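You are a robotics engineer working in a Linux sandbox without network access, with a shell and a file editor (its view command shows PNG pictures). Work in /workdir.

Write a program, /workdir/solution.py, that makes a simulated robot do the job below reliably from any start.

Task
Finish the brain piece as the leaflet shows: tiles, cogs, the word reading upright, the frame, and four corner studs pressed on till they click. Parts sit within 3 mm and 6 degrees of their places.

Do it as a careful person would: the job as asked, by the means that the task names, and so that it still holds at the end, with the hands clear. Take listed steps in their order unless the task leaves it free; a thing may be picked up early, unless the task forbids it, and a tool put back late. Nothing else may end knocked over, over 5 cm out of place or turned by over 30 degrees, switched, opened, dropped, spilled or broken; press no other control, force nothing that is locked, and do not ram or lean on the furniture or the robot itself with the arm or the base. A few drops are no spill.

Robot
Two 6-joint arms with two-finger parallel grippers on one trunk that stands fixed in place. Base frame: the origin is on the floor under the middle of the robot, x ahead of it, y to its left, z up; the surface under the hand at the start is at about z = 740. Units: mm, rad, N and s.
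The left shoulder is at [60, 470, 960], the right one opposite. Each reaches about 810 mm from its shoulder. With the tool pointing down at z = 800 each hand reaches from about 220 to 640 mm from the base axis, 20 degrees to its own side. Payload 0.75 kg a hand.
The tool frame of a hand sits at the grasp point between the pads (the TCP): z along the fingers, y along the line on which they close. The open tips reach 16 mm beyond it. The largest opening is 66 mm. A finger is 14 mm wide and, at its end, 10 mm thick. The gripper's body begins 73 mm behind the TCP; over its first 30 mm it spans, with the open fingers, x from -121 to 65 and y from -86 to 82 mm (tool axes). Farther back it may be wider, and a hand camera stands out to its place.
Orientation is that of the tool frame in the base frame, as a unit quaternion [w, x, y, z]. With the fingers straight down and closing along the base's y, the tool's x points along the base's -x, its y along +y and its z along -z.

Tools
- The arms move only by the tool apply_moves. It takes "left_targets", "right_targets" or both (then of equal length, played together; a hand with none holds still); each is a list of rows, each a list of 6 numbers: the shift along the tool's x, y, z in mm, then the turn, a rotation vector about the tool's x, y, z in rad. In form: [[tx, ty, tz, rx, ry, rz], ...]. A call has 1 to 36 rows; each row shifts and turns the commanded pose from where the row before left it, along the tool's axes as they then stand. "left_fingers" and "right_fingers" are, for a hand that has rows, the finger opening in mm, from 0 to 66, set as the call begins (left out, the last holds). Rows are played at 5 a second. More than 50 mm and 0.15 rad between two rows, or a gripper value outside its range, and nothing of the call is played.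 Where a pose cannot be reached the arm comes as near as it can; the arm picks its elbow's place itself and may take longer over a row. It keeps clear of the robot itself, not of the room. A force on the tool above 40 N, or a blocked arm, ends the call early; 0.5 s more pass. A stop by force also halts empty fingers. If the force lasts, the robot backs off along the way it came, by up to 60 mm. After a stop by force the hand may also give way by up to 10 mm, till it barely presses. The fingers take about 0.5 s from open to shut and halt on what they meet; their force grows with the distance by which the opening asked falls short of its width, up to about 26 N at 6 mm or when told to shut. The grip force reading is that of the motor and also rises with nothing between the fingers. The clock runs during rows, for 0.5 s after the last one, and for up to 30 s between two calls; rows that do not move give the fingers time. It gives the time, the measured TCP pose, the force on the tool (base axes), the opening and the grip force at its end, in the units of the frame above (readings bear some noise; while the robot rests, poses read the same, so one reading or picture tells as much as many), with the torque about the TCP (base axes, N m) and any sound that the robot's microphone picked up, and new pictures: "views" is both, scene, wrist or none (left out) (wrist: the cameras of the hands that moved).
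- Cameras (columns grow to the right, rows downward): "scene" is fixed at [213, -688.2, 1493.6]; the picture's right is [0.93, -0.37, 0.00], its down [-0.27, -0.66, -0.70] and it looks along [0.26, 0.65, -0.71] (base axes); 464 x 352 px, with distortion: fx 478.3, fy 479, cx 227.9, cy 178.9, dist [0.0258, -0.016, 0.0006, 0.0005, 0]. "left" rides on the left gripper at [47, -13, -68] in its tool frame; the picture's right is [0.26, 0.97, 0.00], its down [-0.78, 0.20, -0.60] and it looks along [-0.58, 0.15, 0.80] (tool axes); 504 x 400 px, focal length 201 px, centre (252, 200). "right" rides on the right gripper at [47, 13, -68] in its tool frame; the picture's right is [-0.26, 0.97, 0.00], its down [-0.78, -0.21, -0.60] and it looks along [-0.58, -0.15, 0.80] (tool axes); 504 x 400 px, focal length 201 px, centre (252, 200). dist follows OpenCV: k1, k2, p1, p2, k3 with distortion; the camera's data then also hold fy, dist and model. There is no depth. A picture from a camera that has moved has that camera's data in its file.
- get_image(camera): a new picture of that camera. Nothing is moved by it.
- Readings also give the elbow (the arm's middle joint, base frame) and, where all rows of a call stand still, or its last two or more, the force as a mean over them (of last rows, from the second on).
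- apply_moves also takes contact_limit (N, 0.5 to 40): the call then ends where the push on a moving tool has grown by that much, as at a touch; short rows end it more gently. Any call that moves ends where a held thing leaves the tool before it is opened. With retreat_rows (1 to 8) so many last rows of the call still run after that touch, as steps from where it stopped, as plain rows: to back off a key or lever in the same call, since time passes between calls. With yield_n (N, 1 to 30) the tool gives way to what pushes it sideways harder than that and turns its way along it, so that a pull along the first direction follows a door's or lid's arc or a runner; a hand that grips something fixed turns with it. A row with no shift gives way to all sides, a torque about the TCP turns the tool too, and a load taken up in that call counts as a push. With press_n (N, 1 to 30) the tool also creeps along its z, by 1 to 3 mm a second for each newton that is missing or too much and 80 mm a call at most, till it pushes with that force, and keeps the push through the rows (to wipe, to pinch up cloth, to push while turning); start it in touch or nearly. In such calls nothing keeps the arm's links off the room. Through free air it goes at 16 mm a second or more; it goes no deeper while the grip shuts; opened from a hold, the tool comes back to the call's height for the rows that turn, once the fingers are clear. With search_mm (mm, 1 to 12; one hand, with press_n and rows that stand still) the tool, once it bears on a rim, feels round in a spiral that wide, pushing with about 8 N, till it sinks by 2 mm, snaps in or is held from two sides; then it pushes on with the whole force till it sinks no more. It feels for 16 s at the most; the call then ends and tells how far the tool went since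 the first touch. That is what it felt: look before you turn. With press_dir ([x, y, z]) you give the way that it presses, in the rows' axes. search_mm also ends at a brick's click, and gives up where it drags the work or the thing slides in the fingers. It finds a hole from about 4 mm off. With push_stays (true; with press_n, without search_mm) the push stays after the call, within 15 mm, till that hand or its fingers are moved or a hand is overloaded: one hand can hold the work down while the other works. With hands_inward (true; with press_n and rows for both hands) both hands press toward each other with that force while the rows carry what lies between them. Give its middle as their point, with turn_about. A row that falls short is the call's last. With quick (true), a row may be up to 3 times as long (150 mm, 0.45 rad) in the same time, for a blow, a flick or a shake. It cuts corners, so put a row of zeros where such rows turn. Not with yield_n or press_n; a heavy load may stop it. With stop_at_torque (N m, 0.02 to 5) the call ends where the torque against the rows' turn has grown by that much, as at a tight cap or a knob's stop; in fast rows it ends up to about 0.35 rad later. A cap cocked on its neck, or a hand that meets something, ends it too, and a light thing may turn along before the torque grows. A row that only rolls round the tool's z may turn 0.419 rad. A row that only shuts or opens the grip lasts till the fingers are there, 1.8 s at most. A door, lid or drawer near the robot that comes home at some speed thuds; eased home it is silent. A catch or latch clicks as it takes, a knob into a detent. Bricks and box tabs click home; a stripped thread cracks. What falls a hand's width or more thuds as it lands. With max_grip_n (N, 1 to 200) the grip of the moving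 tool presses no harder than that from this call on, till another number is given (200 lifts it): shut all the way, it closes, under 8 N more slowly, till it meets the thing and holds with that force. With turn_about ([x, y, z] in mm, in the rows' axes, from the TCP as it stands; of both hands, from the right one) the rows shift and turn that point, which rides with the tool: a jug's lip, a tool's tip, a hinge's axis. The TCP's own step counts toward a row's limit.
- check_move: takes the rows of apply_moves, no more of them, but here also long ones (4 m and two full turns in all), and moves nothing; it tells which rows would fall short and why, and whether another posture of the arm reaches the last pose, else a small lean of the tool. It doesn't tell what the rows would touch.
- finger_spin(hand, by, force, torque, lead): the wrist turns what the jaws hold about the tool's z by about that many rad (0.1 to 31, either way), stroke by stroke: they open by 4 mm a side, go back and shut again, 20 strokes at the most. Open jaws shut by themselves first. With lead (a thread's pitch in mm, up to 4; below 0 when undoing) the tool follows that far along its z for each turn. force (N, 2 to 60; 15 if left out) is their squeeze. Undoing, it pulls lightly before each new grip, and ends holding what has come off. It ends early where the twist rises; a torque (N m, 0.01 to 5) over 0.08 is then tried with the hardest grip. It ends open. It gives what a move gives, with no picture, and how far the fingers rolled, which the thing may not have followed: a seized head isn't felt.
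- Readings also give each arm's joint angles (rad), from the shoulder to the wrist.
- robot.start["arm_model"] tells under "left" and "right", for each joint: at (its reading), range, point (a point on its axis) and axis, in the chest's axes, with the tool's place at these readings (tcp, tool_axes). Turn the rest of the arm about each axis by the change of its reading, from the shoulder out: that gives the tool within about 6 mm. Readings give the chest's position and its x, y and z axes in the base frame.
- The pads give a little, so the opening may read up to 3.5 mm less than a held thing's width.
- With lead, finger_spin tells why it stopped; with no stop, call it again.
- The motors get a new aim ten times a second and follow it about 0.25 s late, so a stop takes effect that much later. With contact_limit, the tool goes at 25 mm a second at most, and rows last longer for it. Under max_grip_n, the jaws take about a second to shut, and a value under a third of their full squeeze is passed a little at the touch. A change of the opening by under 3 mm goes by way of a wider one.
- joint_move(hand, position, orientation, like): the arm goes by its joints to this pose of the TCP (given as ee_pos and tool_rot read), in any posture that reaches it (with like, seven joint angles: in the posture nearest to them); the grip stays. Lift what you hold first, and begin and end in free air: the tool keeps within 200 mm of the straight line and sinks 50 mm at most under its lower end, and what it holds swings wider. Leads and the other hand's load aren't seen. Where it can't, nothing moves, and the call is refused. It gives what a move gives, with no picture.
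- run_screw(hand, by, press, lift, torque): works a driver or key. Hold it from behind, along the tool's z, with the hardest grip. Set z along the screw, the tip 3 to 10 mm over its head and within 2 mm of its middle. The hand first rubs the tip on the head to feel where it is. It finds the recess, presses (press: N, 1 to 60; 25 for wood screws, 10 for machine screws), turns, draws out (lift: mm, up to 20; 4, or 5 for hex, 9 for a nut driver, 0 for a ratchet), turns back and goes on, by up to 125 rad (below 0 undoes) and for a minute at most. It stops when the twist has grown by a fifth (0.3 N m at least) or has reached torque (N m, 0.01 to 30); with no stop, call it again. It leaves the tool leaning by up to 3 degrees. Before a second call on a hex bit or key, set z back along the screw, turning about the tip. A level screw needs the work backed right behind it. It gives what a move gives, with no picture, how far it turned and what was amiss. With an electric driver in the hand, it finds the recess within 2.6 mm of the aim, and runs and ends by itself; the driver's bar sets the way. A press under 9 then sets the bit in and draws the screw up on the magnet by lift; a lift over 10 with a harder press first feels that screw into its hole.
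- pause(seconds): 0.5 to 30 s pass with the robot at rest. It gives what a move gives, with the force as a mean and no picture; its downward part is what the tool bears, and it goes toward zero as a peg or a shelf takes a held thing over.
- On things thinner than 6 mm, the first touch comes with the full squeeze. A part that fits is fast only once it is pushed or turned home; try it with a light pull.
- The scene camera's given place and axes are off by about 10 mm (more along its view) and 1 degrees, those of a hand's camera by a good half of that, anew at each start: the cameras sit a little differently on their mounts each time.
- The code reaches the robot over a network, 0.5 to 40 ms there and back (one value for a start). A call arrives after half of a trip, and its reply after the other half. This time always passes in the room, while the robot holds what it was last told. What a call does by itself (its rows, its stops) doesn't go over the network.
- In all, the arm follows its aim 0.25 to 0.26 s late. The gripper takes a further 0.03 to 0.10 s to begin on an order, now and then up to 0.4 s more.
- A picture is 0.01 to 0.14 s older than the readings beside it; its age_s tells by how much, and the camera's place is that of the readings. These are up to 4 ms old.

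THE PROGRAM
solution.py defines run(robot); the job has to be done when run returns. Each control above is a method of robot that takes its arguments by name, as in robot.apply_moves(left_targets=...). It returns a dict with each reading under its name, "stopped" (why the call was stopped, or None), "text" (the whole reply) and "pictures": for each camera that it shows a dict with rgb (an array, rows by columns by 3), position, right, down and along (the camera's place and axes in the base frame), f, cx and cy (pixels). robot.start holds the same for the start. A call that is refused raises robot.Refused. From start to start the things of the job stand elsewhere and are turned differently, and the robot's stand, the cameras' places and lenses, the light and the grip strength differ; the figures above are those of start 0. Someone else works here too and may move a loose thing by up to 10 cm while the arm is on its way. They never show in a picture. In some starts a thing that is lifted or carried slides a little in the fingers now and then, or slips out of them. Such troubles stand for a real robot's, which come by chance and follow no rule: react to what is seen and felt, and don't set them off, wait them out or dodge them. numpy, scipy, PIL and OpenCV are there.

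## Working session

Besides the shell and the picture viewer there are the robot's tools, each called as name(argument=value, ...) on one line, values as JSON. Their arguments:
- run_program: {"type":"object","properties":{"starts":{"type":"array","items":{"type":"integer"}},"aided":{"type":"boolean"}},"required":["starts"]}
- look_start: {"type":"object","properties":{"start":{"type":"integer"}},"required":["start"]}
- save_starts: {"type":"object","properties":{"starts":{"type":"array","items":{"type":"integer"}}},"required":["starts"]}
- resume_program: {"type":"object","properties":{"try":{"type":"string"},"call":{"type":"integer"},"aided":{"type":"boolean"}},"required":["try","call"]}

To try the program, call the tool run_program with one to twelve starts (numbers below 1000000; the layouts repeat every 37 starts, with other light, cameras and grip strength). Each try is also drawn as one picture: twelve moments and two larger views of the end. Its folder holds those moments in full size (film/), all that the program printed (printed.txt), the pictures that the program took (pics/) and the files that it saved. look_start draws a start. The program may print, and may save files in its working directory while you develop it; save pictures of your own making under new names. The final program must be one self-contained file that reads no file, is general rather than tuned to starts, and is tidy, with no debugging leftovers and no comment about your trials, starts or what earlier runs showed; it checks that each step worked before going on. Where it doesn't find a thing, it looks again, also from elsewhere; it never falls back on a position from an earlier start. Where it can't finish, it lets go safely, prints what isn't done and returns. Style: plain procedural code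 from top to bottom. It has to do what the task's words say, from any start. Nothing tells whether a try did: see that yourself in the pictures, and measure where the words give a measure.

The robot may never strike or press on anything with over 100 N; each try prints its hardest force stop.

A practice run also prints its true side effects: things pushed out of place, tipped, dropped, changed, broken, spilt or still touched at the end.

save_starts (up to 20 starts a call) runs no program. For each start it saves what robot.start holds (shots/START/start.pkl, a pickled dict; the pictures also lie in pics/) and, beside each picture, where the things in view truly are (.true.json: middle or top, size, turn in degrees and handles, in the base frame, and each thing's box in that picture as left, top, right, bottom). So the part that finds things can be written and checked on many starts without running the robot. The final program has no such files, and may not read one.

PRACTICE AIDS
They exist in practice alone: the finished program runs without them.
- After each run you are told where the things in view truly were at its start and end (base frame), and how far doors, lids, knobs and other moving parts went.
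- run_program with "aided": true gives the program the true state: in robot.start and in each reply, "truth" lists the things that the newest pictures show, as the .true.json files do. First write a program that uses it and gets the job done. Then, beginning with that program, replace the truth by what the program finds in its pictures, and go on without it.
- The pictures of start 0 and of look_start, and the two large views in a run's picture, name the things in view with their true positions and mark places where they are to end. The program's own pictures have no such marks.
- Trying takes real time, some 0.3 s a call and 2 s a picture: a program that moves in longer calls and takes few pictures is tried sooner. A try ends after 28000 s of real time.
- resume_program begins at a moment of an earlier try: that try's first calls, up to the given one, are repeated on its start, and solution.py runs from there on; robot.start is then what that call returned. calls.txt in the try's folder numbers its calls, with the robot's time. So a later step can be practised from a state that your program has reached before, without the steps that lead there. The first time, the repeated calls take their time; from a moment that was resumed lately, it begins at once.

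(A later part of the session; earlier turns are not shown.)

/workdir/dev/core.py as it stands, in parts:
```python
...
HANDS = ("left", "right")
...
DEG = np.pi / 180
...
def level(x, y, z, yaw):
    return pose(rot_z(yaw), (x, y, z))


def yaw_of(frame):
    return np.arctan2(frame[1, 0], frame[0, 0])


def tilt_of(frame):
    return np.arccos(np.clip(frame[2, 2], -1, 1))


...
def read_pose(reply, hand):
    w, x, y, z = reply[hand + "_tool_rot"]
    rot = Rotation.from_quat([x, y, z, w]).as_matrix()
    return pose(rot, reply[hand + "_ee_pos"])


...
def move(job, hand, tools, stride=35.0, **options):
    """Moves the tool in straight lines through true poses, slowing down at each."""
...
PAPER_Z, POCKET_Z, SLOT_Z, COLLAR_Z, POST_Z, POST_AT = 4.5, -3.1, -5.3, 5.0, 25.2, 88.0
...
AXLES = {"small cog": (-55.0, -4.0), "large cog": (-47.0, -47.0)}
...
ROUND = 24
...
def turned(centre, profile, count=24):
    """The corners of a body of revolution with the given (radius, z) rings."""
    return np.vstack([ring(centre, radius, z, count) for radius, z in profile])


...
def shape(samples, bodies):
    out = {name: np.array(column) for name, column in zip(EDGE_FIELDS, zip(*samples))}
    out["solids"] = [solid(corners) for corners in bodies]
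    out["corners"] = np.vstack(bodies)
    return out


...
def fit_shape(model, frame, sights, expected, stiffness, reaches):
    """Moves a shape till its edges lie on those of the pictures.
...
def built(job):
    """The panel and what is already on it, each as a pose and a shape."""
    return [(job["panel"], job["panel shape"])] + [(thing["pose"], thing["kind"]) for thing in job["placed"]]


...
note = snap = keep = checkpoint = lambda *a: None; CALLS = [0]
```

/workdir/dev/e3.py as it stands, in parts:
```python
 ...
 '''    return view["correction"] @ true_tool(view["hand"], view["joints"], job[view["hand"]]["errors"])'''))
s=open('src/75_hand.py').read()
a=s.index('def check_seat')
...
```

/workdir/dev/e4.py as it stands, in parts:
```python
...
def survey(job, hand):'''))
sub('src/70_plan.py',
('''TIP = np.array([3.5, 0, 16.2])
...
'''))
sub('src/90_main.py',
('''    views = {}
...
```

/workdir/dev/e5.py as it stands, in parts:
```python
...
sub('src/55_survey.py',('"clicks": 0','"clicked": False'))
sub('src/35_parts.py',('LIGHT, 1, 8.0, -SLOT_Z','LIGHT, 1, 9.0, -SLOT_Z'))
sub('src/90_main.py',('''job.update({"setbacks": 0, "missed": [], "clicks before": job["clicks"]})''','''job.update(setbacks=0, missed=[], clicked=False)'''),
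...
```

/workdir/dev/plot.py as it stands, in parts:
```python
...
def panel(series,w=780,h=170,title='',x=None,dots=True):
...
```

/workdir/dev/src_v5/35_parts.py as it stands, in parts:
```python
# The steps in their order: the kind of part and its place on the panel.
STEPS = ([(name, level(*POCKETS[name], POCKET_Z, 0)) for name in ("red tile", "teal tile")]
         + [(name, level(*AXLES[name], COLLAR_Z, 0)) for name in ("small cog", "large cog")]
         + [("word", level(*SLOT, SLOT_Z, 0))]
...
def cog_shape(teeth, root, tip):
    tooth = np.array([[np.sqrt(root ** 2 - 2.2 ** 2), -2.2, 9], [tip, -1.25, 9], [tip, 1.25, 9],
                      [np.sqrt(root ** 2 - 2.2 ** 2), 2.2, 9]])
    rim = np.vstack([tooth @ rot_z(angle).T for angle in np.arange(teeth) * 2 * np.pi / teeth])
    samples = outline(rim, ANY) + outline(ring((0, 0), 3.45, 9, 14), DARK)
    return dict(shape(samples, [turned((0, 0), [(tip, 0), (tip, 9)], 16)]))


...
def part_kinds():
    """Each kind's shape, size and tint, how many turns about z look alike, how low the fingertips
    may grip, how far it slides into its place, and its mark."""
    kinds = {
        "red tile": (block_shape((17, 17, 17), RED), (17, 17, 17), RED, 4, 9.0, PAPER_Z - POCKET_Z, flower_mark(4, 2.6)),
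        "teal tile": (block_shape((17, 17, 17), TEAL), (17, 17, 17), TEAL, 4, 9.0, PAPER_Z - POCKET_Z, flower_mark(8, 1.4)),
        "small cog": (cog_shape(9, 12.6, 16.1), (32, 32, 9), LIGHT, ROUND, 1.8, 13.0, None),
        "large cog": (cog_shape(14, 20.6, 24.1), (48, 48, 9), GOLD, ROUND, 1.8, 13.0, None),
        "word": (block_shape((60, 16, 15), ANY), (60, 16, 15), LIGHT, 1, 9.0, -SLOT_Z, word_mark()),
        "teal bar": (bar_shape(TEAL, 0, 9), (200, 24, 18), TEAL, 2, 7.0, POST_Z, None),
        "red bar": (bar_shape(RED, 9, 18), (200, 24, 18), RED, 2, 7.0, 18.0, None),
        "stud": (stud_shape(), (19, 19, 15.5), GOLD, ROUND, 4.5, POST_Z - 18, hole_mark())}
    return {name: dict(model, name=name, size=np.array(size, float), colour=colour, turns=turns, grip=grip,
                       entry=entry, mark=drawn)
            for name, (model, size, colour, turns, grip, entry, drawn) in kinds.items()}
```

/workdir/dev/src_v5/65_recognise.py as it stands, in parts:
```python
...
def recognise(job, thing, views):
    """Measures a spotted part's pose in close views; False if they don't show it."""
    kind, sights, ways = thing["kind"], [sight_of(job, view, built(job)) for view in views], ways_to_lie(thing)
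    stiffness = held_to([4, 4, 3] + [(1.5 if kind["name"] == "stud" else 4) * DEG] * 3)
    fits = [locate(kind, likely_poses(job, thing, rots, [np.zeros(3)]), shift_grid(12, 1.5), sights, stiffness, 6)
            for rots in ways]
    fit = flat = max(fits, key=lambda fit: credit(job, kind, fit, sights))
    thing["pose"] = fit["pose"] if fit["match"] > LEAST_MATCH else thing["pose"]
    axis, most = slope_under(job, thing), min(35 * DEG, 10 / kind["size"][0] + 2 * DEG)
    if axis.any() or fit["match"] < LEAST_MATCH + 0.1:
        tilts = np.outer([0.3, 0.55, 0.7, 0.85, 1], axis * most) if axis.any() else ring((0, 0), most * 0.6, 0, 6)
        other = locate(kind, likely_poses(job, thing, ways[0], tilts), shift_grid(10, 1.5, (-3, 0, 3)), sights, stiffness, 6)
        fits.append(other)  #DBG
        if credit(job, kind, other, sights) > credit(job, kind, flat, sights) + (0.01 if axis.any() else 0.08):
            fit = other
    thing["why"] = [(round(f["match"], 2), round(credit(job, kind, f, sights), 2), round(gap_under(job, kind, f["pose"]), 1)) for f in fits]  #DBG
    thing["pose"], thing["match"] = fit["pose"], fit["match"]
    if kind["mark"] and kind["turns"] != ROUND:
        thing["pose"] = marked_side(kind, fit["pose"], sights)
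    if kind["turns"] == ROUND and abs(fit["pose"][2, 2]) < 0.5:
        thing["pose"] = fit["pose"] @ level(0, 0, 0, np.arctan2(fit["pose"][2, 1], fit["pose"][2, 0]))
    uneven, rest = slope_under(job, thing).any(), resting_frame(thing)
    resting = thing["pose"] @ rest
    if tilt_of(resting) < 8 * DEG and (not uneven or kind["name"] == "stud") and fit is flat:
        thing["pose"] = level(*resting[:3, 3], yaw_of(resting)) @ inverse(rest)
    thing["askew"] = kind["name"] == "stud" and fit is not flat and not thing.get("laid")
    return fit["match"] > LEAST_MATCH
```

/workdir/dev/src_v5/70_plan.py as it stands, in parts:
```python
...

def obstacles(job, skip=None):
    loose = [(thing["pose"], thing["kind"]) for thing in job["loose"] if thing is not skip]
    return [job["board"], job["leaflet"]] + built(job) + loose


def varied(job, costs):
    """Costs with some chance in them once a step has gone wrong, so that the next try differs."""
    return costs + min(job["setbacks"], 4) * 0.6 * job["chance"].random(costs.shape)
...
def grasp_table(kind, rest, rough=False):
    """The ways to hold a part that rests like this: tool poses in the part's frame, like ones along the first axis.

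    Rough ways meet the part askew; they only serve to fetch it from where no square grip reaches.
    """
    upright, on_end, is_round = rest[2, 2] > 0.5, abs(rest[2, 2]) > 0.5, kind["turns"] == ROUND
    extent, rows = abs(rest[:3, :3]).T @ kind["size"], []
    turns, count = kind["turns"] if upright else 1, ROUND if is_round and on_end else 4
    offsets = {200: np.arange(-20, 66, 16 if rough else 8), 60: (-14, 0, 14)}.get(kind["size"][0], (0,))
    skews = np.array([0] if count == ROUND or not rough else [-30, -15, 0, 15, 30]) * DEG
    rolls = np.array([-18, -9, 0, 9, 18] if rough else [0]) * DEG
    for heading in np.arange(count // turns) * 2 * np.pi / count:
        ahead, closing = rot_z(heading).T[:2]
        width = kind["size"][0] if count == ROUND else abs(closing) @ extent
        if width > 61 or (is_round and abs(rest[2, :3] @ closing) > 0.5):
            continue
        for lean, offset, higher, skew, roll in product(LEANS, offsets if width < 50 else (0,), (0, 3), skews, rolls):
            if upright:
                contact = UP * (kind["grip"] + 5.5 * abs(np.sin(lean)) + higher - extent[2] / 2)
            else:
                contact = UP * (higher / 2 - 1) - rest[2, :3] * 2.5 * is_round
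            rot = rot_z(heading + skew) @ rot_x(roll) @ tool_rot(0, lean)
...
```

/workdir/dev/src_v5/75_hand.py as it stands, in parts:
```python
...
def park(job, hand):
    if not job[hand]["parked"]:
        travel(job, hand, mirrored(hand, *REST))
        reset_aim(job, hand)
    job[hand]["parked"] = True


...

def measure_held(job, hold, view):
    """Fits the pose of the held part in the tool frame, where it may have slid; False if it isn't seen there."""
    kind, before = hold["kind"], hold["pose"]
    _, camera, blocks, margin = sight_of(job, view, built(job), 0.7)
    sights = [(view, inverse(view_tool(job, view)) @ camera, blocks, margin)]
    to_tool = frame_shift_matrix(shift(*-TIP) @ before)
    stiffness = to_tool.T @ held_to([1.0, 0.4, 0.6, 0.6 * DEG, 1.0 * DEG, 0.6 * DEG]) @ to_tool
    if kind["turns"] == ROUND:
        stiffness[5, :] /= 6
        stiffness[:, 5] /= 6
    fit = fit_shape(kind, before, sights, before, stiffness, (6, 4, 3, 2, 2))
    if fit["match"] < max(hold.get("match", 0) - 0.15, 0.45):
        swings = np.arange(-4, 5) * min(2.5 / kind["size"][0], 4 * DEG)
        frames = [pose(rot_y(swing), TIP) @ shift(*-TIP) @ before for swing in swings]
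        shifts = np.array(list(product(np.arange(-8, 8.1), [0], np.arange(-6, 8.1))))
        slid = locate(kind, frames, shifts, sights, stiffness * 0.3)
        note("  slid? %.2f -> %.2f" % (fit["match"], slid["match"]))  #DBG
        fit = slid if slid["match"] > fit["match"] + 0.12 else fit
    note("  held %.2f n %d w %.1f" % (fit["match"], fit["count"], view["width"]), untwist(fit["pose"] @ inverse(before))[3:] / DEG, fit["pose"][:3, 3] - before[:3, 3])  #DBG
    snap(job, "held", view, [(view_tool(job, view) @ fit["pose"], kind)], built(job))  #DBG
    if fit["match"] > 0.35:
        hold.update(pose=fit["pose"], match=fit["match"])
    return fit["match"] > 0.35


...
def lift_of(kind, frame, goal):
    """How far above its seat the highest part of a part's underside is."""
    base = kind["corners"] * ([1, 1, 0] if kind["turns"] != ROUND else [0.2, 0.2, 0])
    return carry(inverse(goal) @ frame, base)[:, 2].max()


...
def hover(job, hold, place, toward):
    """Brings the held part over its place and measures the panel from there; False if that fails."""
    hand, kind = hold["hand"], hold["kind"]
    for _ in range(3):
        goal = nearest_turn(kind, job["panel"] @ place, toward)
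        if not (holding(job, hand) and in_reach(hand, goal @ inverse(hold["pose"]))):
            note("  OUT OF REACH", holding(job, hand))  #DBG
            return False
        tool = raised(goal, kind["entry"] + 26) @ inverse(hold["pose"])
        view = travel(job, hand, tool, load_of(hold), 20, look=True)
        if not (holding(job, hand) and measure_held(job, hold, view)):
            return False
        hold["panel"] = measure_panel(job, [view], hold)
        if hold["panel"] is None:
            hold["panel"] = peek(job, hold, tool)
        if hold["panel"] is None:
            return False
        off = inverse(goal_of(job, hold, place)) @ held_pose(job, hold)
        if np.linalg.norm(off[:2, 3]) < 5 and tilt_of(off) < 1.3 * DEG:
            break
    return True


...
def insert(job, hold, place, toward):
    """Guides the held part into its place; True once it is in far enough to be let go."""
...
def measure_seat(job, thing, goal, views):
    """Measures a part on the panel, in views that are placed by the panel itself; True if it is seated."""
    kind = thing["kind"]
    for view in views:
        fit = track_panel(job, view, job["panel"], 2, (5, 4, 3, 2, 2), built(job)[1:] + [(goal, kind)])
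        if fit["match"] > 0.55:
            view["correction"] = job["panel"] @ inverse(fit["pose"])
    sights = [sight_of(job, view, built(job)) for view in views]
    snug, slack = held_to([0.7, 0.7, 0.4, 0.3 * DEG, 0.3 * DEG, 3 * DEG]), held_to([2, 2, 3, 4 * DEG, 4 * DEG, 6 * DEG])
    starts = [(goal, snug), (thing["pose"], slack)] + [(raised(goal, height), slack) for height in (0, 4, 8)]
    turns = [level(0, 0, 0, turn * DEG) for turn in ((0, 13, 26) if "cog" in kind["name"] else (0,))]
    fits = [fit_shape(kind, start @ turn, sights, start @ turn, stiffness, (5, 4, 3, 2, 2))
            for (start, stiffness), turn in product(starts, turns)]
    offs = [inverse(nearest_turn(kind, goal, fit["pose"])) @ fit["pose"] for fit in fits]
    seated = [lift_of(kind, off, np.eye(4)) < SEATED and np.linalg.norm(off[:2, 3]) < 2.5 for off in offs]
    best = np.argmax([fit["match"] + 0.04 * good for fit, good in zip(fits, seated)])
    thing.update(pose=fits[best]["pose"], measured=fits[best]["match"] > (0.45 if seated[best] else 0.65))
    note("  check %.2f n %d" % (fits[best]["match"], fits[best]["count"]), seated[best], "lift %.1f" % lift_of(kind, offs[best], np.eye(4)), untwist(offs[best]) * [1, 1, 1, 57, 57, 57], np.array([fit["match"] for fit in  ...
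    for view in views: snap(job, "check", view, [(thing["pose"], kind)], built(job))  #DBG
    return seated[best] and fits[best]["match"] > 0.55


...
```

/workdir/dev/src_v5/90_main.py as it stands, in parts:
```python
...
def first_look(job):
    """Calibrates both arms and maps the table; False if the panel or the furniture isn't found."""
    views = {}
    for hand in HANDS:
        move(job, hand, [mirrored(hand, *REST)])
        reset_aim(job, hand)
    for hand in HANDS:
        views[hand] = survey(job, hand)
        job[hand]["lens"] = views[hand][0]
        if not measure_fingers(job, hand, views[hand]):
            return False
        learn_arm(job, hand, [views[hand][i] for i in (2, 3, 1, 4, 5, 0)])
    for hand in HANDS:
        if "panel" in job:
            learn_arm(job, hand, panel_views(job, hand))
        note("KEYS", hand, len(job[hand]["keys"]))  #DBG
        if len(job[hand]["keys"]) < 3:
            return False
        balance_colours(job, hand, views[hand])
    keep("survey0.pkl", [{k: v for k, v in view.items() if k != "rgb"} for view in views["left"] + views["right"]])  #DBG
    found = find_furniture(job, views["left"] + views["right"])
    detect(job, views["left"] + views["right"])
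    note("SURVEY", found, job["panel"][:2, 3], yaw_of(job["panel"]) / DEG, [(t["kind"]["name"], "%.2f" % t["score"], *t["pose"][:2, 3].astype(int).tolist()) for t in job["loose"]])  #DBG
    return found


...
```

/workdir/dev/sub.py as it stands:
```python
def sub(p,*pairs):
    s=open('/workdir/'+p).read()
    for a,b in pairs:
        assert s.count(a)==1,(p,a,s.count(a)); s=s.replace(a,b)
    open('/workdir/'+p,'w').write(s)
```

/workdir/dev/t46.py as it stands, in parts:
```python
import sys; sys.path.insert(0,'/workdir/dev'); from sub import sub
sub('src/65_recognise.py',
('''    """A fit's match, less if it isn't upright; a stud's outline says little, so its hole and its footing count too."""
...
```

```bash
cd /workdir; dev/build.sh; cat > /tmp/p1old.sh <<'E'
E
mkdir -p /tmp/old/dev; cp dev/core.py dev/p1.py dev/truth0.pkl /tmp/old/dev/; (cd /tmp/old; OMP_NUM_THREADS=1 python3 dev/p1.py $(seq 0 36) > p1old.txt 2>&1 &) 
python3 - <<'E'
import sys; sys.path.insert(0,'dev')
from sub import sub
sub('src/35_parts.py',
('''# The steps in their order: the kind of part and its place on the panel.''','''# How the leaflet shows each cog turned: the angle of one of its teeth.
TOOTH_AT = {"small cog": 11 * DEG, "large cog": 7 * DEG}
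# The steps in their order: the kind of part and its place on the panel.'''),
('level(*AXLES[name], COLLAR_Z, 0)','level(*AXLES[name], COLLAR_Z, TOOTH_AT[name])'),
('    return dict(shape(samples, [turned((0, 0), [(tip, 0), (tip, 9)], 16)]))','    return shape(samples, [turned((0, 0), [(tip, 0), (tip, 9)], 16)])'),
('LIGHT, ROUND, 1.8','LIGHT, 9, 1.8'),('GOLD, ROUND, 1.8','GOLD, 14, 1.8'),
('''turns=turns, grip=grip,
                       entry=entry, mark=drawn)''','''turns=turns, round=turns > 4,
                       grip=grip, entry=entry, mark=drawn)'''))
sub('src/65_recognise.py',
('kind["mark"] and kind["turns"] != ROUND','kind["mark"] and not kind["round"]'),
('if kind["turns"] == ROUND and abs','if kind["round"] and abs'))
sub('src/70_plan.py',
('''abs(rest[2, 2]) > 0.5, kind["turns"] == ROUND''','''abs(rest[2, 2]) > 0.5, kind["round"]'''),
('''    turns, count = kind["turns"] if upright else 1, ROUND if is_round and on_end else 4
''','''    turns = kind["turns"] if upright else 1
    count = turns * int(np.ceil(ROUND / turns)) if is_round and on_end else 4
'''),
('[0] if count == ROUND or not rough','[0] if count > 4 or not rough'),
('kind["size"][0] if count == ROUND else','kind["size"][0] if count > 4 else'),
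('''def obstacles(job, skip=None):
    loose = [(thing["pose"], thing["kind"]) for thing in job["loose"] if thing is not skip]
    return [job["board"], job["leaflet"]] + built(job) + loose
''','''def obstacles(job, skip=None):
    """All that the hand keeps off. Cogs on their axles get a wider berth, since a touch would turn them."""
    loose = [(thing["pose"], thing["kind"]) for thing in job["loose"] if thing is not skip]
    berths = [(thing["pose"], shape([], [thing["kind"]["corners"] * [1.15, 1.15, 1]]))
              for thing in job["placed"] if "cog" in thing["kind"]["name"]]
    return [job["board"], job["leaflet"]] + built(job) + loose + berths
'''))
sub('src/75_hand.py',
('''    if kind["turns"] == ROUND:
        stiffness[5, :] /= 6
        stiffness[:, 5] /= 6
    fit = fit_shape(kind, before, sights, before, stiffness, (6, 4, 3, 2, 2))
''','''    if kind["round"]:
        stiffness[5, :] /= 6
        stiffness[:, 5] /= 6
    fits = [fit_shape(kind, before @ turn, sights, before @ turn, stiffness, (6, 4, 3, 2, 2)) for turn in tooth_turns(kind)]
    fit = max(fits, key=lambda fit: fit["match"] + 0.03 * (fit is fits[0]))
    if len(fits) > 1: note("  teeth", np.array([fit["match"] for fit in fits]))  #DBG
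'''),
('''def measure_held(job, hold, view):''','''def tooth_turns(kind):
    """The turns from which to begin a fit; a cog may have turned by a part of a tooth."""
    return [level(0, 0, 0, part * 2 * np.pi / kind["turns"]) for part in ((0, -1 / 3, 1 / 3) if "cog" in kind["name"] else (0,))]


def measure_held(job, hold, view):'''),
('''[1, 1, 0] if kind["turns"] != ROUND else [0.2, 0.2, 0]''','''[0.2, 0.2, 0] if kind["round"] else [1, 1, 0]'''),
('''    turns = [level(0, 0, 0, turn * DEG) for turn in ((0, 13, 26) if "cog" in kind["name"] else (0,))]
''',''),
('product(starts, turns)]','product(starts, tooth_turns(kind))]'),
('''    return seated[best] and fits[best]["match"] > 0.55
''','''    askew = kind["round"] and abs(yaw_of(offs[best])) > 4 * DEG and job["setbacks"] < 4
    return seated[best] and fits[best]["match"] > 0.55 and not askew
'''),
('''< 5 and tilt_of(off) < 1.3 * DEG:''','''< 5 and tilt_of(off) < 1.3 * DEG and abs(yaw_of(off)) < 6 * DEG:'''))
sub('src/90_main.py',
('''        for hand in HANDS:
            park(job, hand)
    for name, _''','''        for hand in HANDS:
            park(job, hand)
        for hand in HANDS:
            move(job, hand, [read_pose(robot.start, hand)])
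    for name, _'''))
E
dev/build.sh; OMP_NUM_THREADS=1 timeout 560 python3 dev/p1.py $(seq 0 36) > /tmp/p1new.txt 2>&1; wc -l /tmp/p1new.txt /tmp/old/p1old.txt
```

```text
  37 /tmp/p1new.txt
  33 /tmp/old/p1old.txt
  70 total
```

```bash
cd /workdir; sleep 45; python3 - <<'E'
o=[l.split() for l in open('/tmp/old/p1old.txt')]; n=[l.split() for l in open('/tmp/p1new.txt')]
for a,b in zip(o,n):
    d=['%d:%s->%s'%(i,x,y) for i,(x,y) in enumerate(zip(a[1:-1],b[1:-1])) if x!=y and (x.count('>')!=y.count('>') or '!' in y or 'g' in y or 'FAIL' in y or i==5)]
    print(a[0],' '.join(d),a[-1],b[-1])
E
```

```text
0 5:l5->l-15 8s 7s
1 5:l5->l-15 5s 3s
2  3s 3s
3  12s 12s
4  4s 3s
5 5:l5->l-15 4s 3s
6 5:l5->l-15 7s 5s
7  4s 3s
8  5s 3s
9  8s 7s
10  4s 4s
11 4:l-15!594->l-20>(386,216)l0 3s 3s
12  4s 4s
13 5:l5->l-15 4s 3s
14  4s 3s
15 5:l5->l-15 12s 12s
16 5:l10->l-25 9s 9s
17  4s 4s
18 5:l15R>(422,216)l10->l15R>(422,216)l-25 6s 6s
19 5:l10->l-20 5s 6s
20  5s 5s
21  4s 4s
22 5:l5->l-20 4s 4s
23 5:l10->l-20 4s 3s
24 5:l10R!586>(470,336)l10->l10R!586>(470,336)l-25 7s 6s
25 5:l5->l-15 5s 4s
26 5:l5->l-15 4s 4s
27 5:l10->l-25 5s 5s
28 4:l15!590->l20>(518,336)l0 7s 8s
29  4s 4s
30  7s 6s
31  3s 3s
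32 5:l5->l-15 3s 3s
33  3s 3s
34 4:l35->l-30!586 5:l5->l-15 3s 4s
35  2s 3s
36  2s 3s
```

run_program(starts=[90,92,98,101,93,96,97,74,75,79,85,108], aided=true)

```text
start 90: the program ran to its end; ended at 972 s after 672 calls; force stops 1, the hardest at 40 N; side effects: none; picture: runs/027_start90/film.png
truly, at the start (base frame, mm): mounted brain panel middle [414.0, 25.0, 764.0], turned -178.0 degrees; teal flower tile middle [602.0, 176.0, 754.0], turned -120.0 degrees; red flower tile middle [340.0, -192.0, 754.0], turned 21.0 degrees; large cog middle [538.0, 385.0, 744.0], turned 82.0 degrees; small cog middle [479.0, -376.0, 750.0], turned -148.0 degrees; word block middle [630.0, 18.0, 753.0], turned 71.0 degrees; teal frame bar middle [472.0, 245.0, 755.0], turned 0.0 degrees; red frame bar middle [557.0, -295.0, 755.0], turned -90.0 degrees; teal frame bar middle [472.0, 300.0, 755.0], turned 0.0 degrees; red frame bar middle [615.0, -295.0, 755.0], turned -90.0 degrees; corner stud middle [565.0, 78.0, 754.0], turned 19.0 degrees; corner stud middle [318.0, 223.0, 748.0], turned 124.0 degrees; corner stud middle [390.0, -323.0, 754.0], turned -179.0 degrees; corner stud middle [303.0, -129.0, 748.0], turned 109.0 degrees; gray project board middle [492.0, -50.0, 743.0], turned -90.0 degrees
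truly, at the end (base frame, mm): mounted brain panel middle [416.0, 24.0, 764.0], turned -178.0 degrees; teal flower tile middle [381.0, -20.0, 761.0], turned -178.0 degrees; red flower tile middle [375.0, 46.0, 761.0], turned 92.0 degrees; large cog middle [462.0, 73.0, 765.0], turned 53.0 degrees; small cog middle [471.0, 30.0, 765.0], turned -99.0 degrees; word block middle [393.0, 81.0, 758.0], turned -178.0 degrees; teal frame bar middle [504.0, 27.0, 765.0], turned 92.0 degrees; red frame bar middle [413.0, 112.0, 765.0], turned 2.0 degrees; teal frame bar middle [328.0, 21.0, 765.0], turned -88.0 degrees; red frame bar middle [420.0, -64.0, 765.0], turned -178.0 degrees; corner stud middle [501.0, 115.0, 782.0], turned 22.0 degrees; corner stud middle [325.0, 109.0, 782.0], turned 66.0 degrees; corner stud middle [331.0, -67.0, 782.0], turned -147.0 degrees; corner stud middle [507.0, -61.0, 782.0], turned 96.0 degrees; gray project board middle [492.0, -50.0, 743.0], turned -90.0 degrees; brain piece leaflet middle [762.0, -50.0, 873.0], turned -90.0 degrees
The left arm was stopped: stopped in row 5 (left hand): the force on the tool passed its limit at 40 N (the readings are from after the stop); the commanded pose is now the measured one

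start 92: the program ran to its end; ended at 1275 s after 754 calls; force stops 0; side effects: none; picture: runs/027_start92/film.png
truly, at the start (base frame, mm): mounted brain panel middle [393.0, 25.0, 764.0], turned 179.0 degrees; teal flower tile middle [333.0, 155.0, 754.0], turned -32.0 degrees; red flower tile middle [296.0, -267.0, 748.0], turned -18.0 degrees; large cog middle [510.0, 349.0, 748.0], turned -81.0 degrees; small cog middle [326.0, -128.0, 750.0], turned -140.0 degrees; word block middle [577.0, -108.0, 753.0], turned 95.0 degrees; teal frame bar middle [497.0, 276.0, 755.0], turned 173.0 degrees; red frame bar middle [455.0, -382.0, 755.0], turned 8.0 degrees; teal frame bar middle [632.0, 152.0, 755.0], turned 87.0 degrees; red frame bar middle [610.0, -299.0, 755.0], turned -90.0 degrees; corner stud middle [564.0, 167.0, 754.0], turned -154.0 degrees; corner stud middle [609.0, -168.0, 754.0], turned 72.0 degrees; corner stud middle [363.0, -184.0, 754.0], turned -39.0 degrees; corner stud middle [407.0, -302.0, 754.0], turned -150.0 degrees; gray project board middle [488.0, -54.0, 743.0], turned -90.0 degrees
truly, at the end (base frame, mm): mounted brain panel middle [395.0, 26.0, 764.0], turned 179.0 degrees; teal flower tile middle [357.0, -16.0, 761.0], turned -92.0 degrees; red flower tile middle [356.0, 50.0, 761.0], turned -1.0 degrees; large cog middle [444.0, 71.0, 765.0], turned 178.0 degrees; small cog middle [451.0, 28.0, 765.0], turned 99.0 degrees; word block middle [375.0, 84.0, 758.0], turned 179.0 degrees; teal frame bar middle [308.0, 28.0, 765.0], turned 88.0 degrees; red frame bar middle [393.0, -62.0, 765.0], turned -1.0 degrees; teal frame bar middle [484.0, 24.0, 765.0], turned -91.0 degrees; red frame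 bar middle [398.0, 114.0, 765.0], turned -1.0 degrees; corner stud middle [485.0, 112.0, 782.0], turned 159.0 degrees; corner stud middle [481.0, -64.0, 782.0], turned 84.0 degrees; corner stud middle [310.0, 116.0, 782.0], turned 5.0 degrees; corner stud middle [305.0, -60.0, 782.0], turned -77.0 degrees; gray project board middle [488.0, -54.0, 743.0], turned -90.0 degrees

start 98: the program ran to its end; ended at 1069 s after 694 calls; force stops 0; side effects: none; picture: runs/027_start98/film.png
truly, at the start (base frame, mm): mounted brain panel middle [463.0, 90.0, 764.0], turned -179.0 degrees; teal flower tile middle [513.0, 326.0, 754.0], turned -167.0 degrees; red flower tile middle [303.0, -242.0, 748.0], turned -106.0 degrees; large cog middle [481.0, 250.0, 750.0], turned 149.0 degrees; small cog middle [505.0, -225.0, 750.0], turned 103.0 degrees; word block middle [608.0, -36.0, 753.0], turned 157.0 degrees; teal frame bar middle [624.0, 146.0, 755.0], turned -96.0 degrees; red frame bar middle [557.0, -195.0, 755.0], turned -90.0 degrees; teal frame bar middle [386.0, 383.0, 755.0], turned -84.0 degrees; red frame bar middle [698.0, -210.0, 753.0], turned -7.0 degrees; corner stud middle [603.0, 463.0, 748.0], turned 173.0 degrees; corner stud middle [480.0, 447.0, 751.0], turned 123.0 degrees; corner stud middle [300.0, -62.0, 748.0], turned 128.0 degrees; corner stud middle [311.0, 18.0, 748.0], turned -92.0 degrees; gray project board middle [492.0, 50.0, 743.0], turned -90.0 degrees
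truly, at the end (base frame, mm): mounted brain panel middle [465.0, 88.0, 764.0], turned -180.0 degrees; teal flower tile middle [428.0, 44.0, 761.0], turned 90.0 degrees; red flower tile middle [424.0, 110.0, 761.0], turned 90.0 degrees; large cog middle [512.0, 135.0, 765.0], turned 129.0 degrees; small cog middle [520.0, 92.0, 765.0], turned -141.0 degrees; word block middle [443.0, 146.0, 758.0], turned 180.0 degrees; teal frame bar middle [553.0, 88.0, 765.0], turned 91.0 degrees; red frame bar middle [464.0, 176.0, 765.0], turned 0.0 degrees; teal frame bar middle [377.0, 87.0, 765.0], turned -89.0 degrees; red frame bar middle [466.0, -1.0, 765.0], turned 1.0 degrees; corner stud middle [378.0, -1.0, 782.0], turned 146.0 degrees; corner stud middle [552.0, 176.0, 782.0], turned 0.0 degrees; corner stud middle [376.0, 175.0, 782.0], turned 114.0 degrees; corner stud middle [554.0, 0.0, 782.0], turned -92.0 degrees; gray project board middle [492.0, 50.0, 743.0], turned -90.0 degrees
truly, parts that move: door lever turns from 0 (shut) to 40 (open) degrees: -0 at the start, -0 to -0 on the way, -0 at the end

start 101: the program ran to its end; ended at 955 s after 620 calls; force stops 0; side effects: none; picture: runs/027_start101/film.png
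truly, at the start (base frame, mm): mounted brain panel middle [452.0, -100.0, 764.0], turned -90.0 degrees; teal flower tile middle [618.0, 35.0, 754.0], turned -85.0 degrees; red flower tile middle [560.0, -399.0, 754.0], turned 62.0 degrees; large cog middle [538.0, 121.0, 750.0], turned 158.0 degrees; small cog middle [501.0, -387.0, 750.0], turned 145.0 degrees; word block middle [497.0, -228.0, 753.0], turned -9.0 degrees; teal frame bar middle [304.0, 155.0, 749.0], turned 92.0 degrees; red frame bar middle [472.0, -324.0, 755.0], turned -179.0 degrees; teal frame bar middle [576.0, 243.0, 755.0], turned 43.0 degrees; red frame bar middle [615.0, -345.0, 755.0], turned -90.0 degrees; corner stud middle [357.0, 84.0, 754.0], turned 56.0 degrees; corner stud middle [433.0, 70.0, 754.0], turned -92.0 degrees; corner stud middle [303.0, -41.0, 748.0], turned -102.0 degrees; corner stud middle [439.0, -256.0, 754.0], turned -10.0 degrees; gray project board middle [492.0, -100.0, 743.0], turned -90.0 degrees; brain piece leaflet middle [762.0, -100.0, 873.0], turned -90.0 degrees
truly, at the end (base frame, mm): mounted brain panel middle [452.0, -103.0, 764.0], turned -90.0 degrees; teal flower tile middle [495.0, -139.0, 761.0], turned 0.0 degrees; red flower tile middle [429.0, -143.0, 761.0], turned 0.0 degrees; large cog middle [405.0, -56.0, 765.0], turned 167.0 degrees; small cog middle [448.0, -47.0, 765.0], turned -169.0 degrees; word block middle [394.0, -124.0, 758.0], turned -90.0 degrees; teal frame bar middle [451.0, -14.0, 765.0], turned 0.0 degrees; red frame bar middle [363.0, -103.0, 765.0], turned -90.0 degrees; teal frame bar middle [452.0, -191.0, 765.0], turned -180.0 degrees; red frame bar middle [540.0, -102.0, 765.0], turned -90.0 degrees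; corner stud middle [540.0, -190.0, 782.0], turned 26.0 degrees; corner stud middle [540.0, -14.0, 782.0], turned -107.0 degrees; corner stud middle [364.0, -15.0, 782.0], turned -87.0 degrees; corner stud middle [364.0, -191.0, 782.0], turned 6.0 degrees; gray project board middle [492.0, -100.0, 743.0], turned -90.0 degrees; brain piece leaflet middle [762.0, -100.0, 873.0], turned -90.0 degrees

start 93: the program ran to its end; ended at 1321 s after 725 calls; force stops 0; side effects: none; picture: runs/027_start93/film.png
truly, at the start (base frame, mm): mounted brain panel middle [502.0, -50.0, 764.0], turned -90.0 degrees; teal flower tile middle [351.0, 144.0, 748.0], turned 58.0 degrees; red flower tile middle [454.0, -197.0, 754.0], turned 50.0 degrees; large cog middle [574.0, 129.0, 750.0], turned 83.0 degrees; small cog middle [380.0, -223.0, 750.0], turned 98.0 degrees; word block middle [470.0, 114.0, 753.0], turned -123.0 degrees; teal frame bar middle [522.0, 245.0, 755.0], turned 0.0 degrees; red frame bar middle [589.0, -373.0, 755.0], turned -97.0 degrees; teal frame bar middle [568.0, 301.0, 755.0], turned -171.0 degrees; red frame bar middle [726.0, -363.0, 754.0], turned -26.0 degrees; corner stud middle [681.0, 201.0, 754.0], turned 156.0 degrees; corner stud middle [385.0, 82.0, 754.0], turned -131.0 degrees; corner stud middle [367.0, -328.0, 748.0], turned -68.0 degrees; corner stud middle [488.0, -314.0, 754.0], turned 118.0 degrees; gray project board middle [542.0, -50.0, 743.0], turned -90.0 degrees
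truly, at the end (base frame, mm): mounted brain panel middle [515.0, -52.0, 764.0], turned -90.0 degrees; teal flower tile middle [558.0, -89.0, 761.0], turned 0.0 degrees; red flower tile middle [492.0, -92.0, 761.0], turned 0.0 degrees; large cog middle [468.0, -6.0, 765.0], turned 116.0 degrees; small cog middle [511.0, 3.0, 765.0], turned -50.0 degrees; word block middle [458.0, -74.0, 758.0], turned -90.0 degrees; teal frame bar middle [515.0, 36.0, 765.0], turned -180.0 degrees; red frame bar middle [428.0, -53.0, 765.0], turned -90.0 degrees; teal frame bar middle [516.0, -140.0, 765.0], turned 0.0 degrees; red frame bar middle [603.0, -52.0, 765.0], turned 90.0 degrees; corner stud middle [613.0, 96.0, 754.0], turned 157.0 degrees; corner stud middle [427.0, 36.0, 782.0], turned -173.0 degrees; corner stud middle [367.0, -328.0, 748.0], turned -68.0 degrees; corner stud middle [488.0, -314.0, 754.0], turned 118.0 degrees; gray project board middle [542.0, -50.0, 743.0], turned -90.0 degrees
Not done: stud
Not done: stud
Not done: stud

start 96: the program ran to its end; ended at 931 s after 612 calls; force stops 0; side effects: none; picture: runs/027_start96/film.png
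truly, at the start (base frame, mm): mounted brain panel middle [402.0, 47.0, 764.0], turned -179.0 degrees; teal flower tile middle [591.0, 168.0, 754.0], turned -42.0 degrees; red flower tile middle [375.0, -174.0, 754.0], turned 170.0 degrees; large cog middle [389.0, 410.0, 750.0], turned 158.0 degrees; small cog middle [701.0, -217.0, 744.0], turned -29.0 degrees; word block middle [434.0, 208.0, 753.0], turned -175.0 degrees; teal frame bar middle [508.0, 325.0, 755.0], turned -3.0 degrees; red frame bar middle [494.0, -288.0, 755.0], turned 99.0 degrees; teal frame bar middle [432.0, 260.0, 755.0], turned -175.0 degrees; red frame bar middle [588.0, -74.0, 755.0], turned 94.0 degrees; corner stud middle [538.0, 177.0, 754.0], turned 148.0 degrees; corner stud middle [508.0, 418.0, 754.0], turned -30.0 degrees; corner stud middle [328.0, -277.0, 754.0], turned 174.0 degrees; corner stud middle [567.0, 57.0, 754.0], turned 43.0 degrees; gray project board middle [471.0, 31.0, 743.0], turned -89.0 degrees
truly, at the end (base frame, mm): mounted brain panel middle [414.0, 38.0, 764.0], turned -179.0 degrees; teal flower tile middle [376.0, -5.0, 761.0], turned -89.0 degrees; red flower tile middle [373.0, 61.0, 761.0], turned -179.0 degrees; large cog middle [460.0, 86.0, 765.0], turned 131.0 degrees; small cog middle [469.0, 43.0, 765.0], turned 20.0 degrees; word block middle [391.0, 95.0, 758.0], turned -179.0 degrees; teal frame bar middle [326.0, 37.0, 765.0], turned -89.0 degrees; red frame bar middle [415.0, -50.0, 765.0], turned 1.0 degrees; teal frame bar middle [502.0, 39.0, 765.0], turned -89.0 degrees; red frame bar middle [413.0, 126.0, 765.0], turned 1.0 degrees; corner stud middle [501.0, 127.0, 782.0], turned 97.0 degrees; corner stud middle [325.0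, 125.0, 782.0], turned -162.0 degrees; corner stud middle [327.0, -51.0, 782.0], turned -170.0 degrees; corner stud middle [503.0, -49.0, 782.0], turned 42.0 degrees; gray project board middle [471.0, 31.0, 743.0], turned -89.0 degrees

start 97: the program ran to its end; ended at 857 s after 581 calls; force stops 0; side effects: none; picture: runs/027_start97/film.png
truly, at the start (base frame, mm): mounted brain panel middle [402.0, -100.0, 764.0], turned -90.0 degrees; teal flower tile middle [574.0, -45.0, 754.0], turned 171.0 degrees; red flower tile middle [384.0, -395.0, 754.0], turned 69.0 degrees; large cog middle [435.0, 104.0, 750.0], turned 160.0 degrees; small cog middle [451.0, -413.0, 750.0], turned -47.0 degrees; word block middle [536.0, 68.0, 753.0], turned -47.0 degrees; teal frame bar middle [358.0, 340.0, 749.0], turned -11.0 degrees; red frame bar middle [507.0, -345.0, 755.0], turned -90.0 degrees; teal frame bar middle [585.0, 174.0, 755.0], turned 14.0 degrees; red frame bar middle [634.0, -383.0, 753.0], turned -26.0 degrees; corner stud middle [312.0, 34.0, 754.0], turned 106.0 degrees; corner stud middle [450.0, 34.0, 754.0], turned -11.0 degrees; corner stud middle [342.0, -350.0, 754.0], turned -21.0 degrees; corner stud middle [371.0, -310.0, 754.0], turned -33.0 degrees; gray project board middle [442.0, -100.0, 743.0], turned -90.0 degrees; brain piece leaflet middle [712.0, -100.0, 873.0], turned -90.0 degrees
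truly, at the end (base frame, mm): mounted brain panel middle [407.0, -99.0, 764.0], turned -90.0 degrees; teal flower tile middle [450.0, -136.0, 761.0], turned -180.0 degrees; red flower tile middle [384.0, -139.0, 761.0], turned 180.0 degrees; large cog middle [360.0, -52.0, 765.0], turned 167.0 degrees; small cog middle [403.0, -44.0, 765.0], turned -10.0 degrees; word block middle [350.0, -120.0, 758.0], turned -89.0 degrees; teal frame bar middle [408.0, -187.0, 765.0], turned 180.0 degrees; red frame bar middle [320.0, -98.0, 765.0], turned -90.0 degrees; teal frame bar middle [408.0, -10.0, 765.0], turned 0.0 degrees; red frame bar middle [496.0, -99.0, 765.0], turned 90.0 degrees; corner stud middle [319.0, -11.0, 782.0], turned 91.0 degrees; corner stud middle [495.0, -11.0, 782.0], turned -40.0 degrees; corner stud middle [495.0, -187.0, 782.0], turned -7.0 degrees; corner stud middle [319.0, -187.0, 782.0], turned 42.0 degrees; gray project board middle [442.0, -100.0, 743.0], turned -90.0 degrees; brain piece leaflet middle [712.0, -100.0, 873.0], turned -90.0 degrees

start 74: the program ran to its end; ended at 1088 s after 690 calls; force stops 0; side effects: none; picture: runs/027_start74/film.png
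truly, at the start (base frame, mm): mounted brain panel middle [452.0, -50.0, 764.0], turned -90.0 degrees; teal flower tile middle [419.0, 92.0, 754.0], turned -106.0 degrees; red flower tile middle [669.0, -358.0, 749.0], turned 90.0 degrees; large cog middle [470.0, 154.0, 750.0], turned -178.0 degrees; small cog middle [333.0, -280.0, 750.0], turned -97.0 degrees; word block middle [302.0, 85.0, 747.0], turned -69.0 degrees; teal frame bar middle [460.0, 253.0, 755.0], turned -175.0 degrees; red frame bar middle [557.0, -295.0, 755.0], turned -90.0 degrees; teal frame bar middle [537.0, 362.0, 753.0], turned -164.0 degrees; red frame bar middle [405.0, -208.0, 755.0], turned 0.0 degrees; corner stud middle [324.0, 211.0, 751.0], turned 76.0 degrees; corner stud middle [608.0, 229.0, 754.0], turned -93.0 degrees; corner stud middle [505.0, -355.0, 754.0], turned 163.0 degrees; corner stud middle [432.0, -320.0, 754.0], turned 38.0 degrees; gray project board middle [492.0, -50.0, 743.0], turned -90.0 degrees; brain piece leaflet middle [768.0, -44.0, 873.0], turned -91.0 degrees
truly, at the end (base frame, mm): mounted brain panel middle [461.0, -46.0, 764.0], turned -91.0 degrees; teal flower tile middle [503.0, -84.0, 761.0], turned 179.0 degrees; red flower tile middle [437.0, -86.0, 761.0], turned -1.0 degrees; large cog middle [414.0, 1.0, 765.0], turned -168.0 degrees; small cog middle [457.0, 9.0, 765.0], turned -50.0 degrees; word block middle [403.0, -67.0, 758.0], turned -90.0 degrees; teal frame bar middle [461.0, 42.0, 765.0], turned -1.0 degrees; red frame bar middle [549.0, -46.0, 765.0], turned -91.0 degrees; teal frame bar middle [459.0, -134.0, 765.0], turned -1.0 degrees; red frame bar middle [372.0, -45.0, 765.0], turned 89.0 degrees; corner stud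 middle [374.0, 43.0, 782.0], turned 27.0 degrees; corner stud middle [550.0, 41.0, 782.0], turned -110.0 degrees; corner stud middle [548.0, -135.0, 782.0], turned -169.0 degrees; corner stud middle [372.0, -133.0, 782.0], turned 67.0 degrees; gray project board middle [492.0, -50.0, 743.0], turned -90.0 degrees; brain piece leaflet middle [768.0, -44.0, 873.0], turned -91.0 degrees

start 75: the program ran to its end; ended at 895 s after 578 calls; force stops 0; side effects: none; picture: runs/027_start75/film.png
truly, at the start (base frame, mm): mounted brain panel middle [452.0, -50.0, 764.0], turned -90.0 degrees; teal flower tile middle [312.0, -54.0, 748.0], turned 111.0 degrees; red flower tile middle [320.0, -94.0, 751.0], turned 156.0 degrees; large cog middle [306.0, 147.0, 744.0], turned -84.0 degrees; small cog middle [691.0, -332.0, 744.0], turned 103.0 degrees; word block middle [443.0, -206.0, 753.0], turned -127.0 degrees; teal frame bar middle [513.0, 186.0, 755.0], turned -135.0 degrees; red frame bar middle [404.0, -372.0, 755.0], turned 163.0 degrees; teal frame bar middle [414.0, 385.0, 749.0], turned 180.0 degrees; red frame bar middle [611.0, -311.0, 755.0], turned 85.0 degrees; corner stud middle [323.0, 230.0, 751.0], turned -121.0 degrees; corner stud middle [302.0, 52.0, 748.0], turned 173.0 degrees; corner stud middle [506.0, -246.0, 754.0], turned -105.0 degrees; corner stud middle [614.0, -162.0, 754.0], turned 142.0 degrees; gray project board middle [492.0, -50.0, 743.0], turned -90.0 degrees
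truly, at the end (base frame, mm): mounted brain panel middle [454.0, -49.0, 764.0], turned -90.0 degrees; teal flower tile middle [497.0, -87.0, 761.0], turned 90.0 degrees; red flower tile middle [431.0, -89.0, 761.0], turned -90.0 degrees; large cog middle [408.0, -2.0, 765.0], turned -90.0 degrees; small cog middle [451.0, 7.0, 765.0], turned 150.0 degrees; word block middle [396.0, -71.0, 758.0], turned -89.0 degrees; teal frame bar middle [454.0, 39.0, 765.0], turned 0.0 degrees; red frame bar middle [366.0, -49.0, 765.0], turned -90.0 degrees; teal frame bar middle [454.0, -136.0, 765.0], turned 0.0 degrees; red frame bar middle [543.0, -49.0, 765.0], turned 90.0 degrees; corner stud middle [542.0, -137.0, 782.0], turned 164.0 degrees; corner stud middle [367.0, 39.0, 782.0], turned -172.0 degrees; corner stud middle [366.0, -137.0, 782.0], turned -91.0 degrees; corner stud middle [543.0, 39.0, 782.0], turned 157.0 degrees; gray project board middle [492.0, -50.0, 743.0], turned -90.0 degrees

start 79: the program ran to its end; ended at 932 s after 630 calls; force stops 0; side effects: none; picture: runs/027_start79/film.png
truly, at the start (base frame, mm): mounted brain panel middle [452.0, -50.0, 764.0], turned -90.0 degrees; teal flower tile middle [575.0, 71.0, 754.0], turned -78.0 degrees; red flower tile middle [497.0, -258.0, 754.0], turned 142.0 degrees; large cog middle [343.0, 279.0, 750.0], turned -143.0 degrees; small cog middle [299.0, -50.0, 744.0], turned 1.0 degrees; word block middle [516.0, 123.0, 753.0], turned -7.0 degrees; teal frame bar middle [506.0, 245.0, 755.0], turned -4.0 degrees; red frame bar middle [557.0, -295.0, 755.0], turned -90.0 degrees; teal frame bar middle [540.0, 322.0, 755.0], turned -177.0 degrees; red frame bar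 middle [615.0, -295.0, 755.0], turned -90.0 degrees; corner stud middle [431.0, -183.0, 754.0], turned -61.0 degrees; corner stud middle [435.0, 156.0, 754.0], turned -46.0 degrees; corner stud middle [325.0, -260.0, 751.0], turned 60.0 degrees; corner stud middle [456.0, -250.0, 754.0], turned 84.0 degrees; gray project board middle [492.0, -50.0, 743.0], turned -90.0 degrees
truly, at the end (base frame, mm): mounted brain panel middle [457.0, -45.0, 764.0], turned -90.0 degrees; teal flower tile middle [500.0, -83.0, 761.0], turned 180.0 degrees; red flower tile middle [435.0, -86.0, 761.0], turned 180.0 degrees; large cog middle [411.0, 2.0, 765.0], turned -140.0 degrees; small cog middle [454.0, 9.0, 765.0], turned 27.0 degrees; word block middle [400.0, -68.0, 758.0], turned -90.0 degrees; teal frame bar middle [457.0, 43.0, 765.0], turned -180.0 degrees; red frame bar middle [369.0, -45.0, 765.0], turned -90.0 degrees; teal frame bar middle [457.0, -134.0, 765.0], turned 0.0 degrees; red frame bar middle [546.0, -45.0, 765.0], turned -90.0 degrees; corner stud middle [545.0, 43.0, 782.0], turned -165.0 degrees; corner stud middle [369.0, 42.0, 782.0], turned -60.0 degrees; corner stud middle [370.0, -134.0, 782.0], turned 107.0 degrees; corner stud middle [546.0, -133.0, 782.0], turned 86.0 degrees; gray project board middle [492.0, -50.0, 743.0], turned -90.0 degrees

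start 85: the program ran to its end; ended at 788 s after 520 calls; force stops 3, the hardest at 40 N; side effects: none; picture: runs/027_start85/film.png
truly, at the start (base frame, mm): mounted brain panel middle [452.0, 50.0, 764.0], turned -90.0 degrees; teal flower tile middle [415.0, 219.0, 754.0], turned 71.0 degrees; red flower tile middle [405.0, -251.0, 754.0], turned 166.0 degrees; large cog middle [313.0, 261.0, 748.0], turned -107.0 degrees; small cog middle [724.0, -254.0, 744.0], turned 50.0 degrees; word block middle [599.0, 110.0, 753.0], turned 33.0 degrees; teal frame bar middle [386.0, 354.0, 755.0], turned -14.0 degrees; red frame bar middle [557.0, -195.0, 755.0], turned -90.0 degrees; teal frame bar middle [536.0, 236.0, 755.0], turned 25.0 degrees; red frame bar middle [615.0, -195.0, 755.0], turned -90.0 degrees; corner stud middle [462.0, 438.0, 754.0], turned -111.0 degrees; corner stud middle [420.0, 487.0, 748.0], turned 99.0 degrees; corner stud middle [319.0, 0.0, 748.0], turned -52.0 degrees; corner stud middle [345.0, -94.0, 754.0], turned -45.0 degrees; gray project board middle [492.0, 50.0, 743.0], turned -90.0 degrees
truly, at the end (base frame, mm): mounted brain panel middle [457.0, 52.0, 764.0], turned -89.0 degrees; teal flower tile middle [500.0, 15.0, 761.0], turned 1.0 degrees; red flower tile middle [434.0, 11.0, 761.0], turned -179.0 degrees; large cog middle [409.0, 97.0, 765.0], turned -140.0 degrees; small cog middle [452.0, 107.0, 765.0], turned 71.0 degrees; word block middle [400.0, 28.0, 758.0], turned -89.0 degrees; teal frame bar middle [458.0, -37.0, 765.0], turned 1.0 degrees; red frame bar middle [369.0, 50.0, 765.0], turned -89.0 degrees; teal frame bar middle [455.0, 140.0, 765.0], turned -179.0 degrees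; red frame bar middle [545.0, 54.0, 765.0], turned -89.0 degrees; corner stud middle [543.0, 141.0, 782.0], turned -156.0 degrees; corner stud middle [547.0, -35.0, 782.0], turned -80.0 degrees; corner stud middle [367.0, 138.0, 782.0], turned -98.0 degrees; corner stud middle [371.0, -38.0, 782.0], turned 0.0 degrees; gray project board middle [492.0, 50.0, 743.0], turned -90.0 degrees
The left arm was stopped: stopped in row 7 (left hand): the force on the tool passed its limit at 40 N (the readings are from after the stop); the commanded pose is now the measured one
The left arm was stopped: stopped in row 6 (left hand): the force on the tool passed its limit at 40 N (the readings are from after the stop); the commanded pose is now the measured one
The left arm was stopped: stopped in row 3 (left hand): the force on the tool passed its limit at 40 N (the readings are from after the stop); the commanded pose is now the measured one

start 108: the program ran to its end; ended at 830 s after 567 calls; force stops 0; side effects: none; picture: runs/027_start108/film.png
truly, at the start (base frame, mm): mounted brain panel middle [452.0, -50.0, 764.0], turned -90.0 degrees; teal flower tile middle [572.0, 257.0, 754.0], turned -153.0 degrees; red flower tile middle [443.0, -210.0, 754.0], turned 110.0 degrees; large cog middle [369.0, 228.0, 750.0], turned -152.0 degrees; small cog middle [488.0, -261.0, 750.0], turned -103.0 degrees; word block middle [577.0, 94.0, 753.0], turned -176.0 degrees; teal frame bar middle [522.0, 395.0, 749.0], turned -171.0 degrees; red frame bar middle [554.0, -285.0, 755.0], turned -99.0 degrees; teal frame bar middle [472.0, 300.0, 755.0], turned 0.0 degrees; red frame bar middle [615.0, -295.0, 755.0], turned -90.0 degrees; corner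 stud middle [417.0, 154.0, 754.0], turned 175.0 degrees; corner stud middle [313.0, 67.0, 748.0], turned 87.0 degrees; corner stud middle [295.0, -301.0, 748.0], turned 58.0 degrees; corner stud middle [612.0, -154.0, 754.0], turned -99.0 degrees; gray project board middle [492.0, -50.0, 743.0], turned -90.0 degrees; brain piece leaflet middle [762.0, -50.0, 873.0], turned -90.0 degrees
truly, at the end (base frame, mm): mounted brain panel middle [454.0, -50.0, 764.0], turned -90.0 degrees; teal flower tile middle [497.0, -88.0, 761.0], turned 90.0 degrees; red flower tile middle [431.0, -90.0, 761.0], turned -180.0 degrees; large cog middle [407.0, -4.0, 765.0], turned -141.0 degrees; small cog middle [450.0, 5.0, 765.0], turned -91.0 degrees; word block middle [397.0, -73.0, 758.0], turned -90.0 degrees; teal frame bar middle [455.0, -139.0, 765.0], turned 0.0 degrees; red frame bar middle [366.0, -51.0, 765.0], turned -90.0 degrees; teal frame bar middle [455.0, 38.0, 765.0], turned -180.0 degrees; red frame bar middle [543.0, -50.0, 765.0], turned -90.0 degrees; corner stud middle [542.0, 38.0, 782.0], turned 175.0 degrees; corner stud middle [366.0, 38.0, 782.0], turned 13.0 degrees; corner stud middle [366.0, -138.0, 782.0], turned 73.0 degrees; corner stud middle [542.0, -138.0, 782.0], turned -83.0 degrees; gray project board middle [492.0, -50.0, 743.0], turned -90.0 degrees; brain piece leaflet middle [762.0, -50.0, 873.0], turned -90.0 degrees
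```

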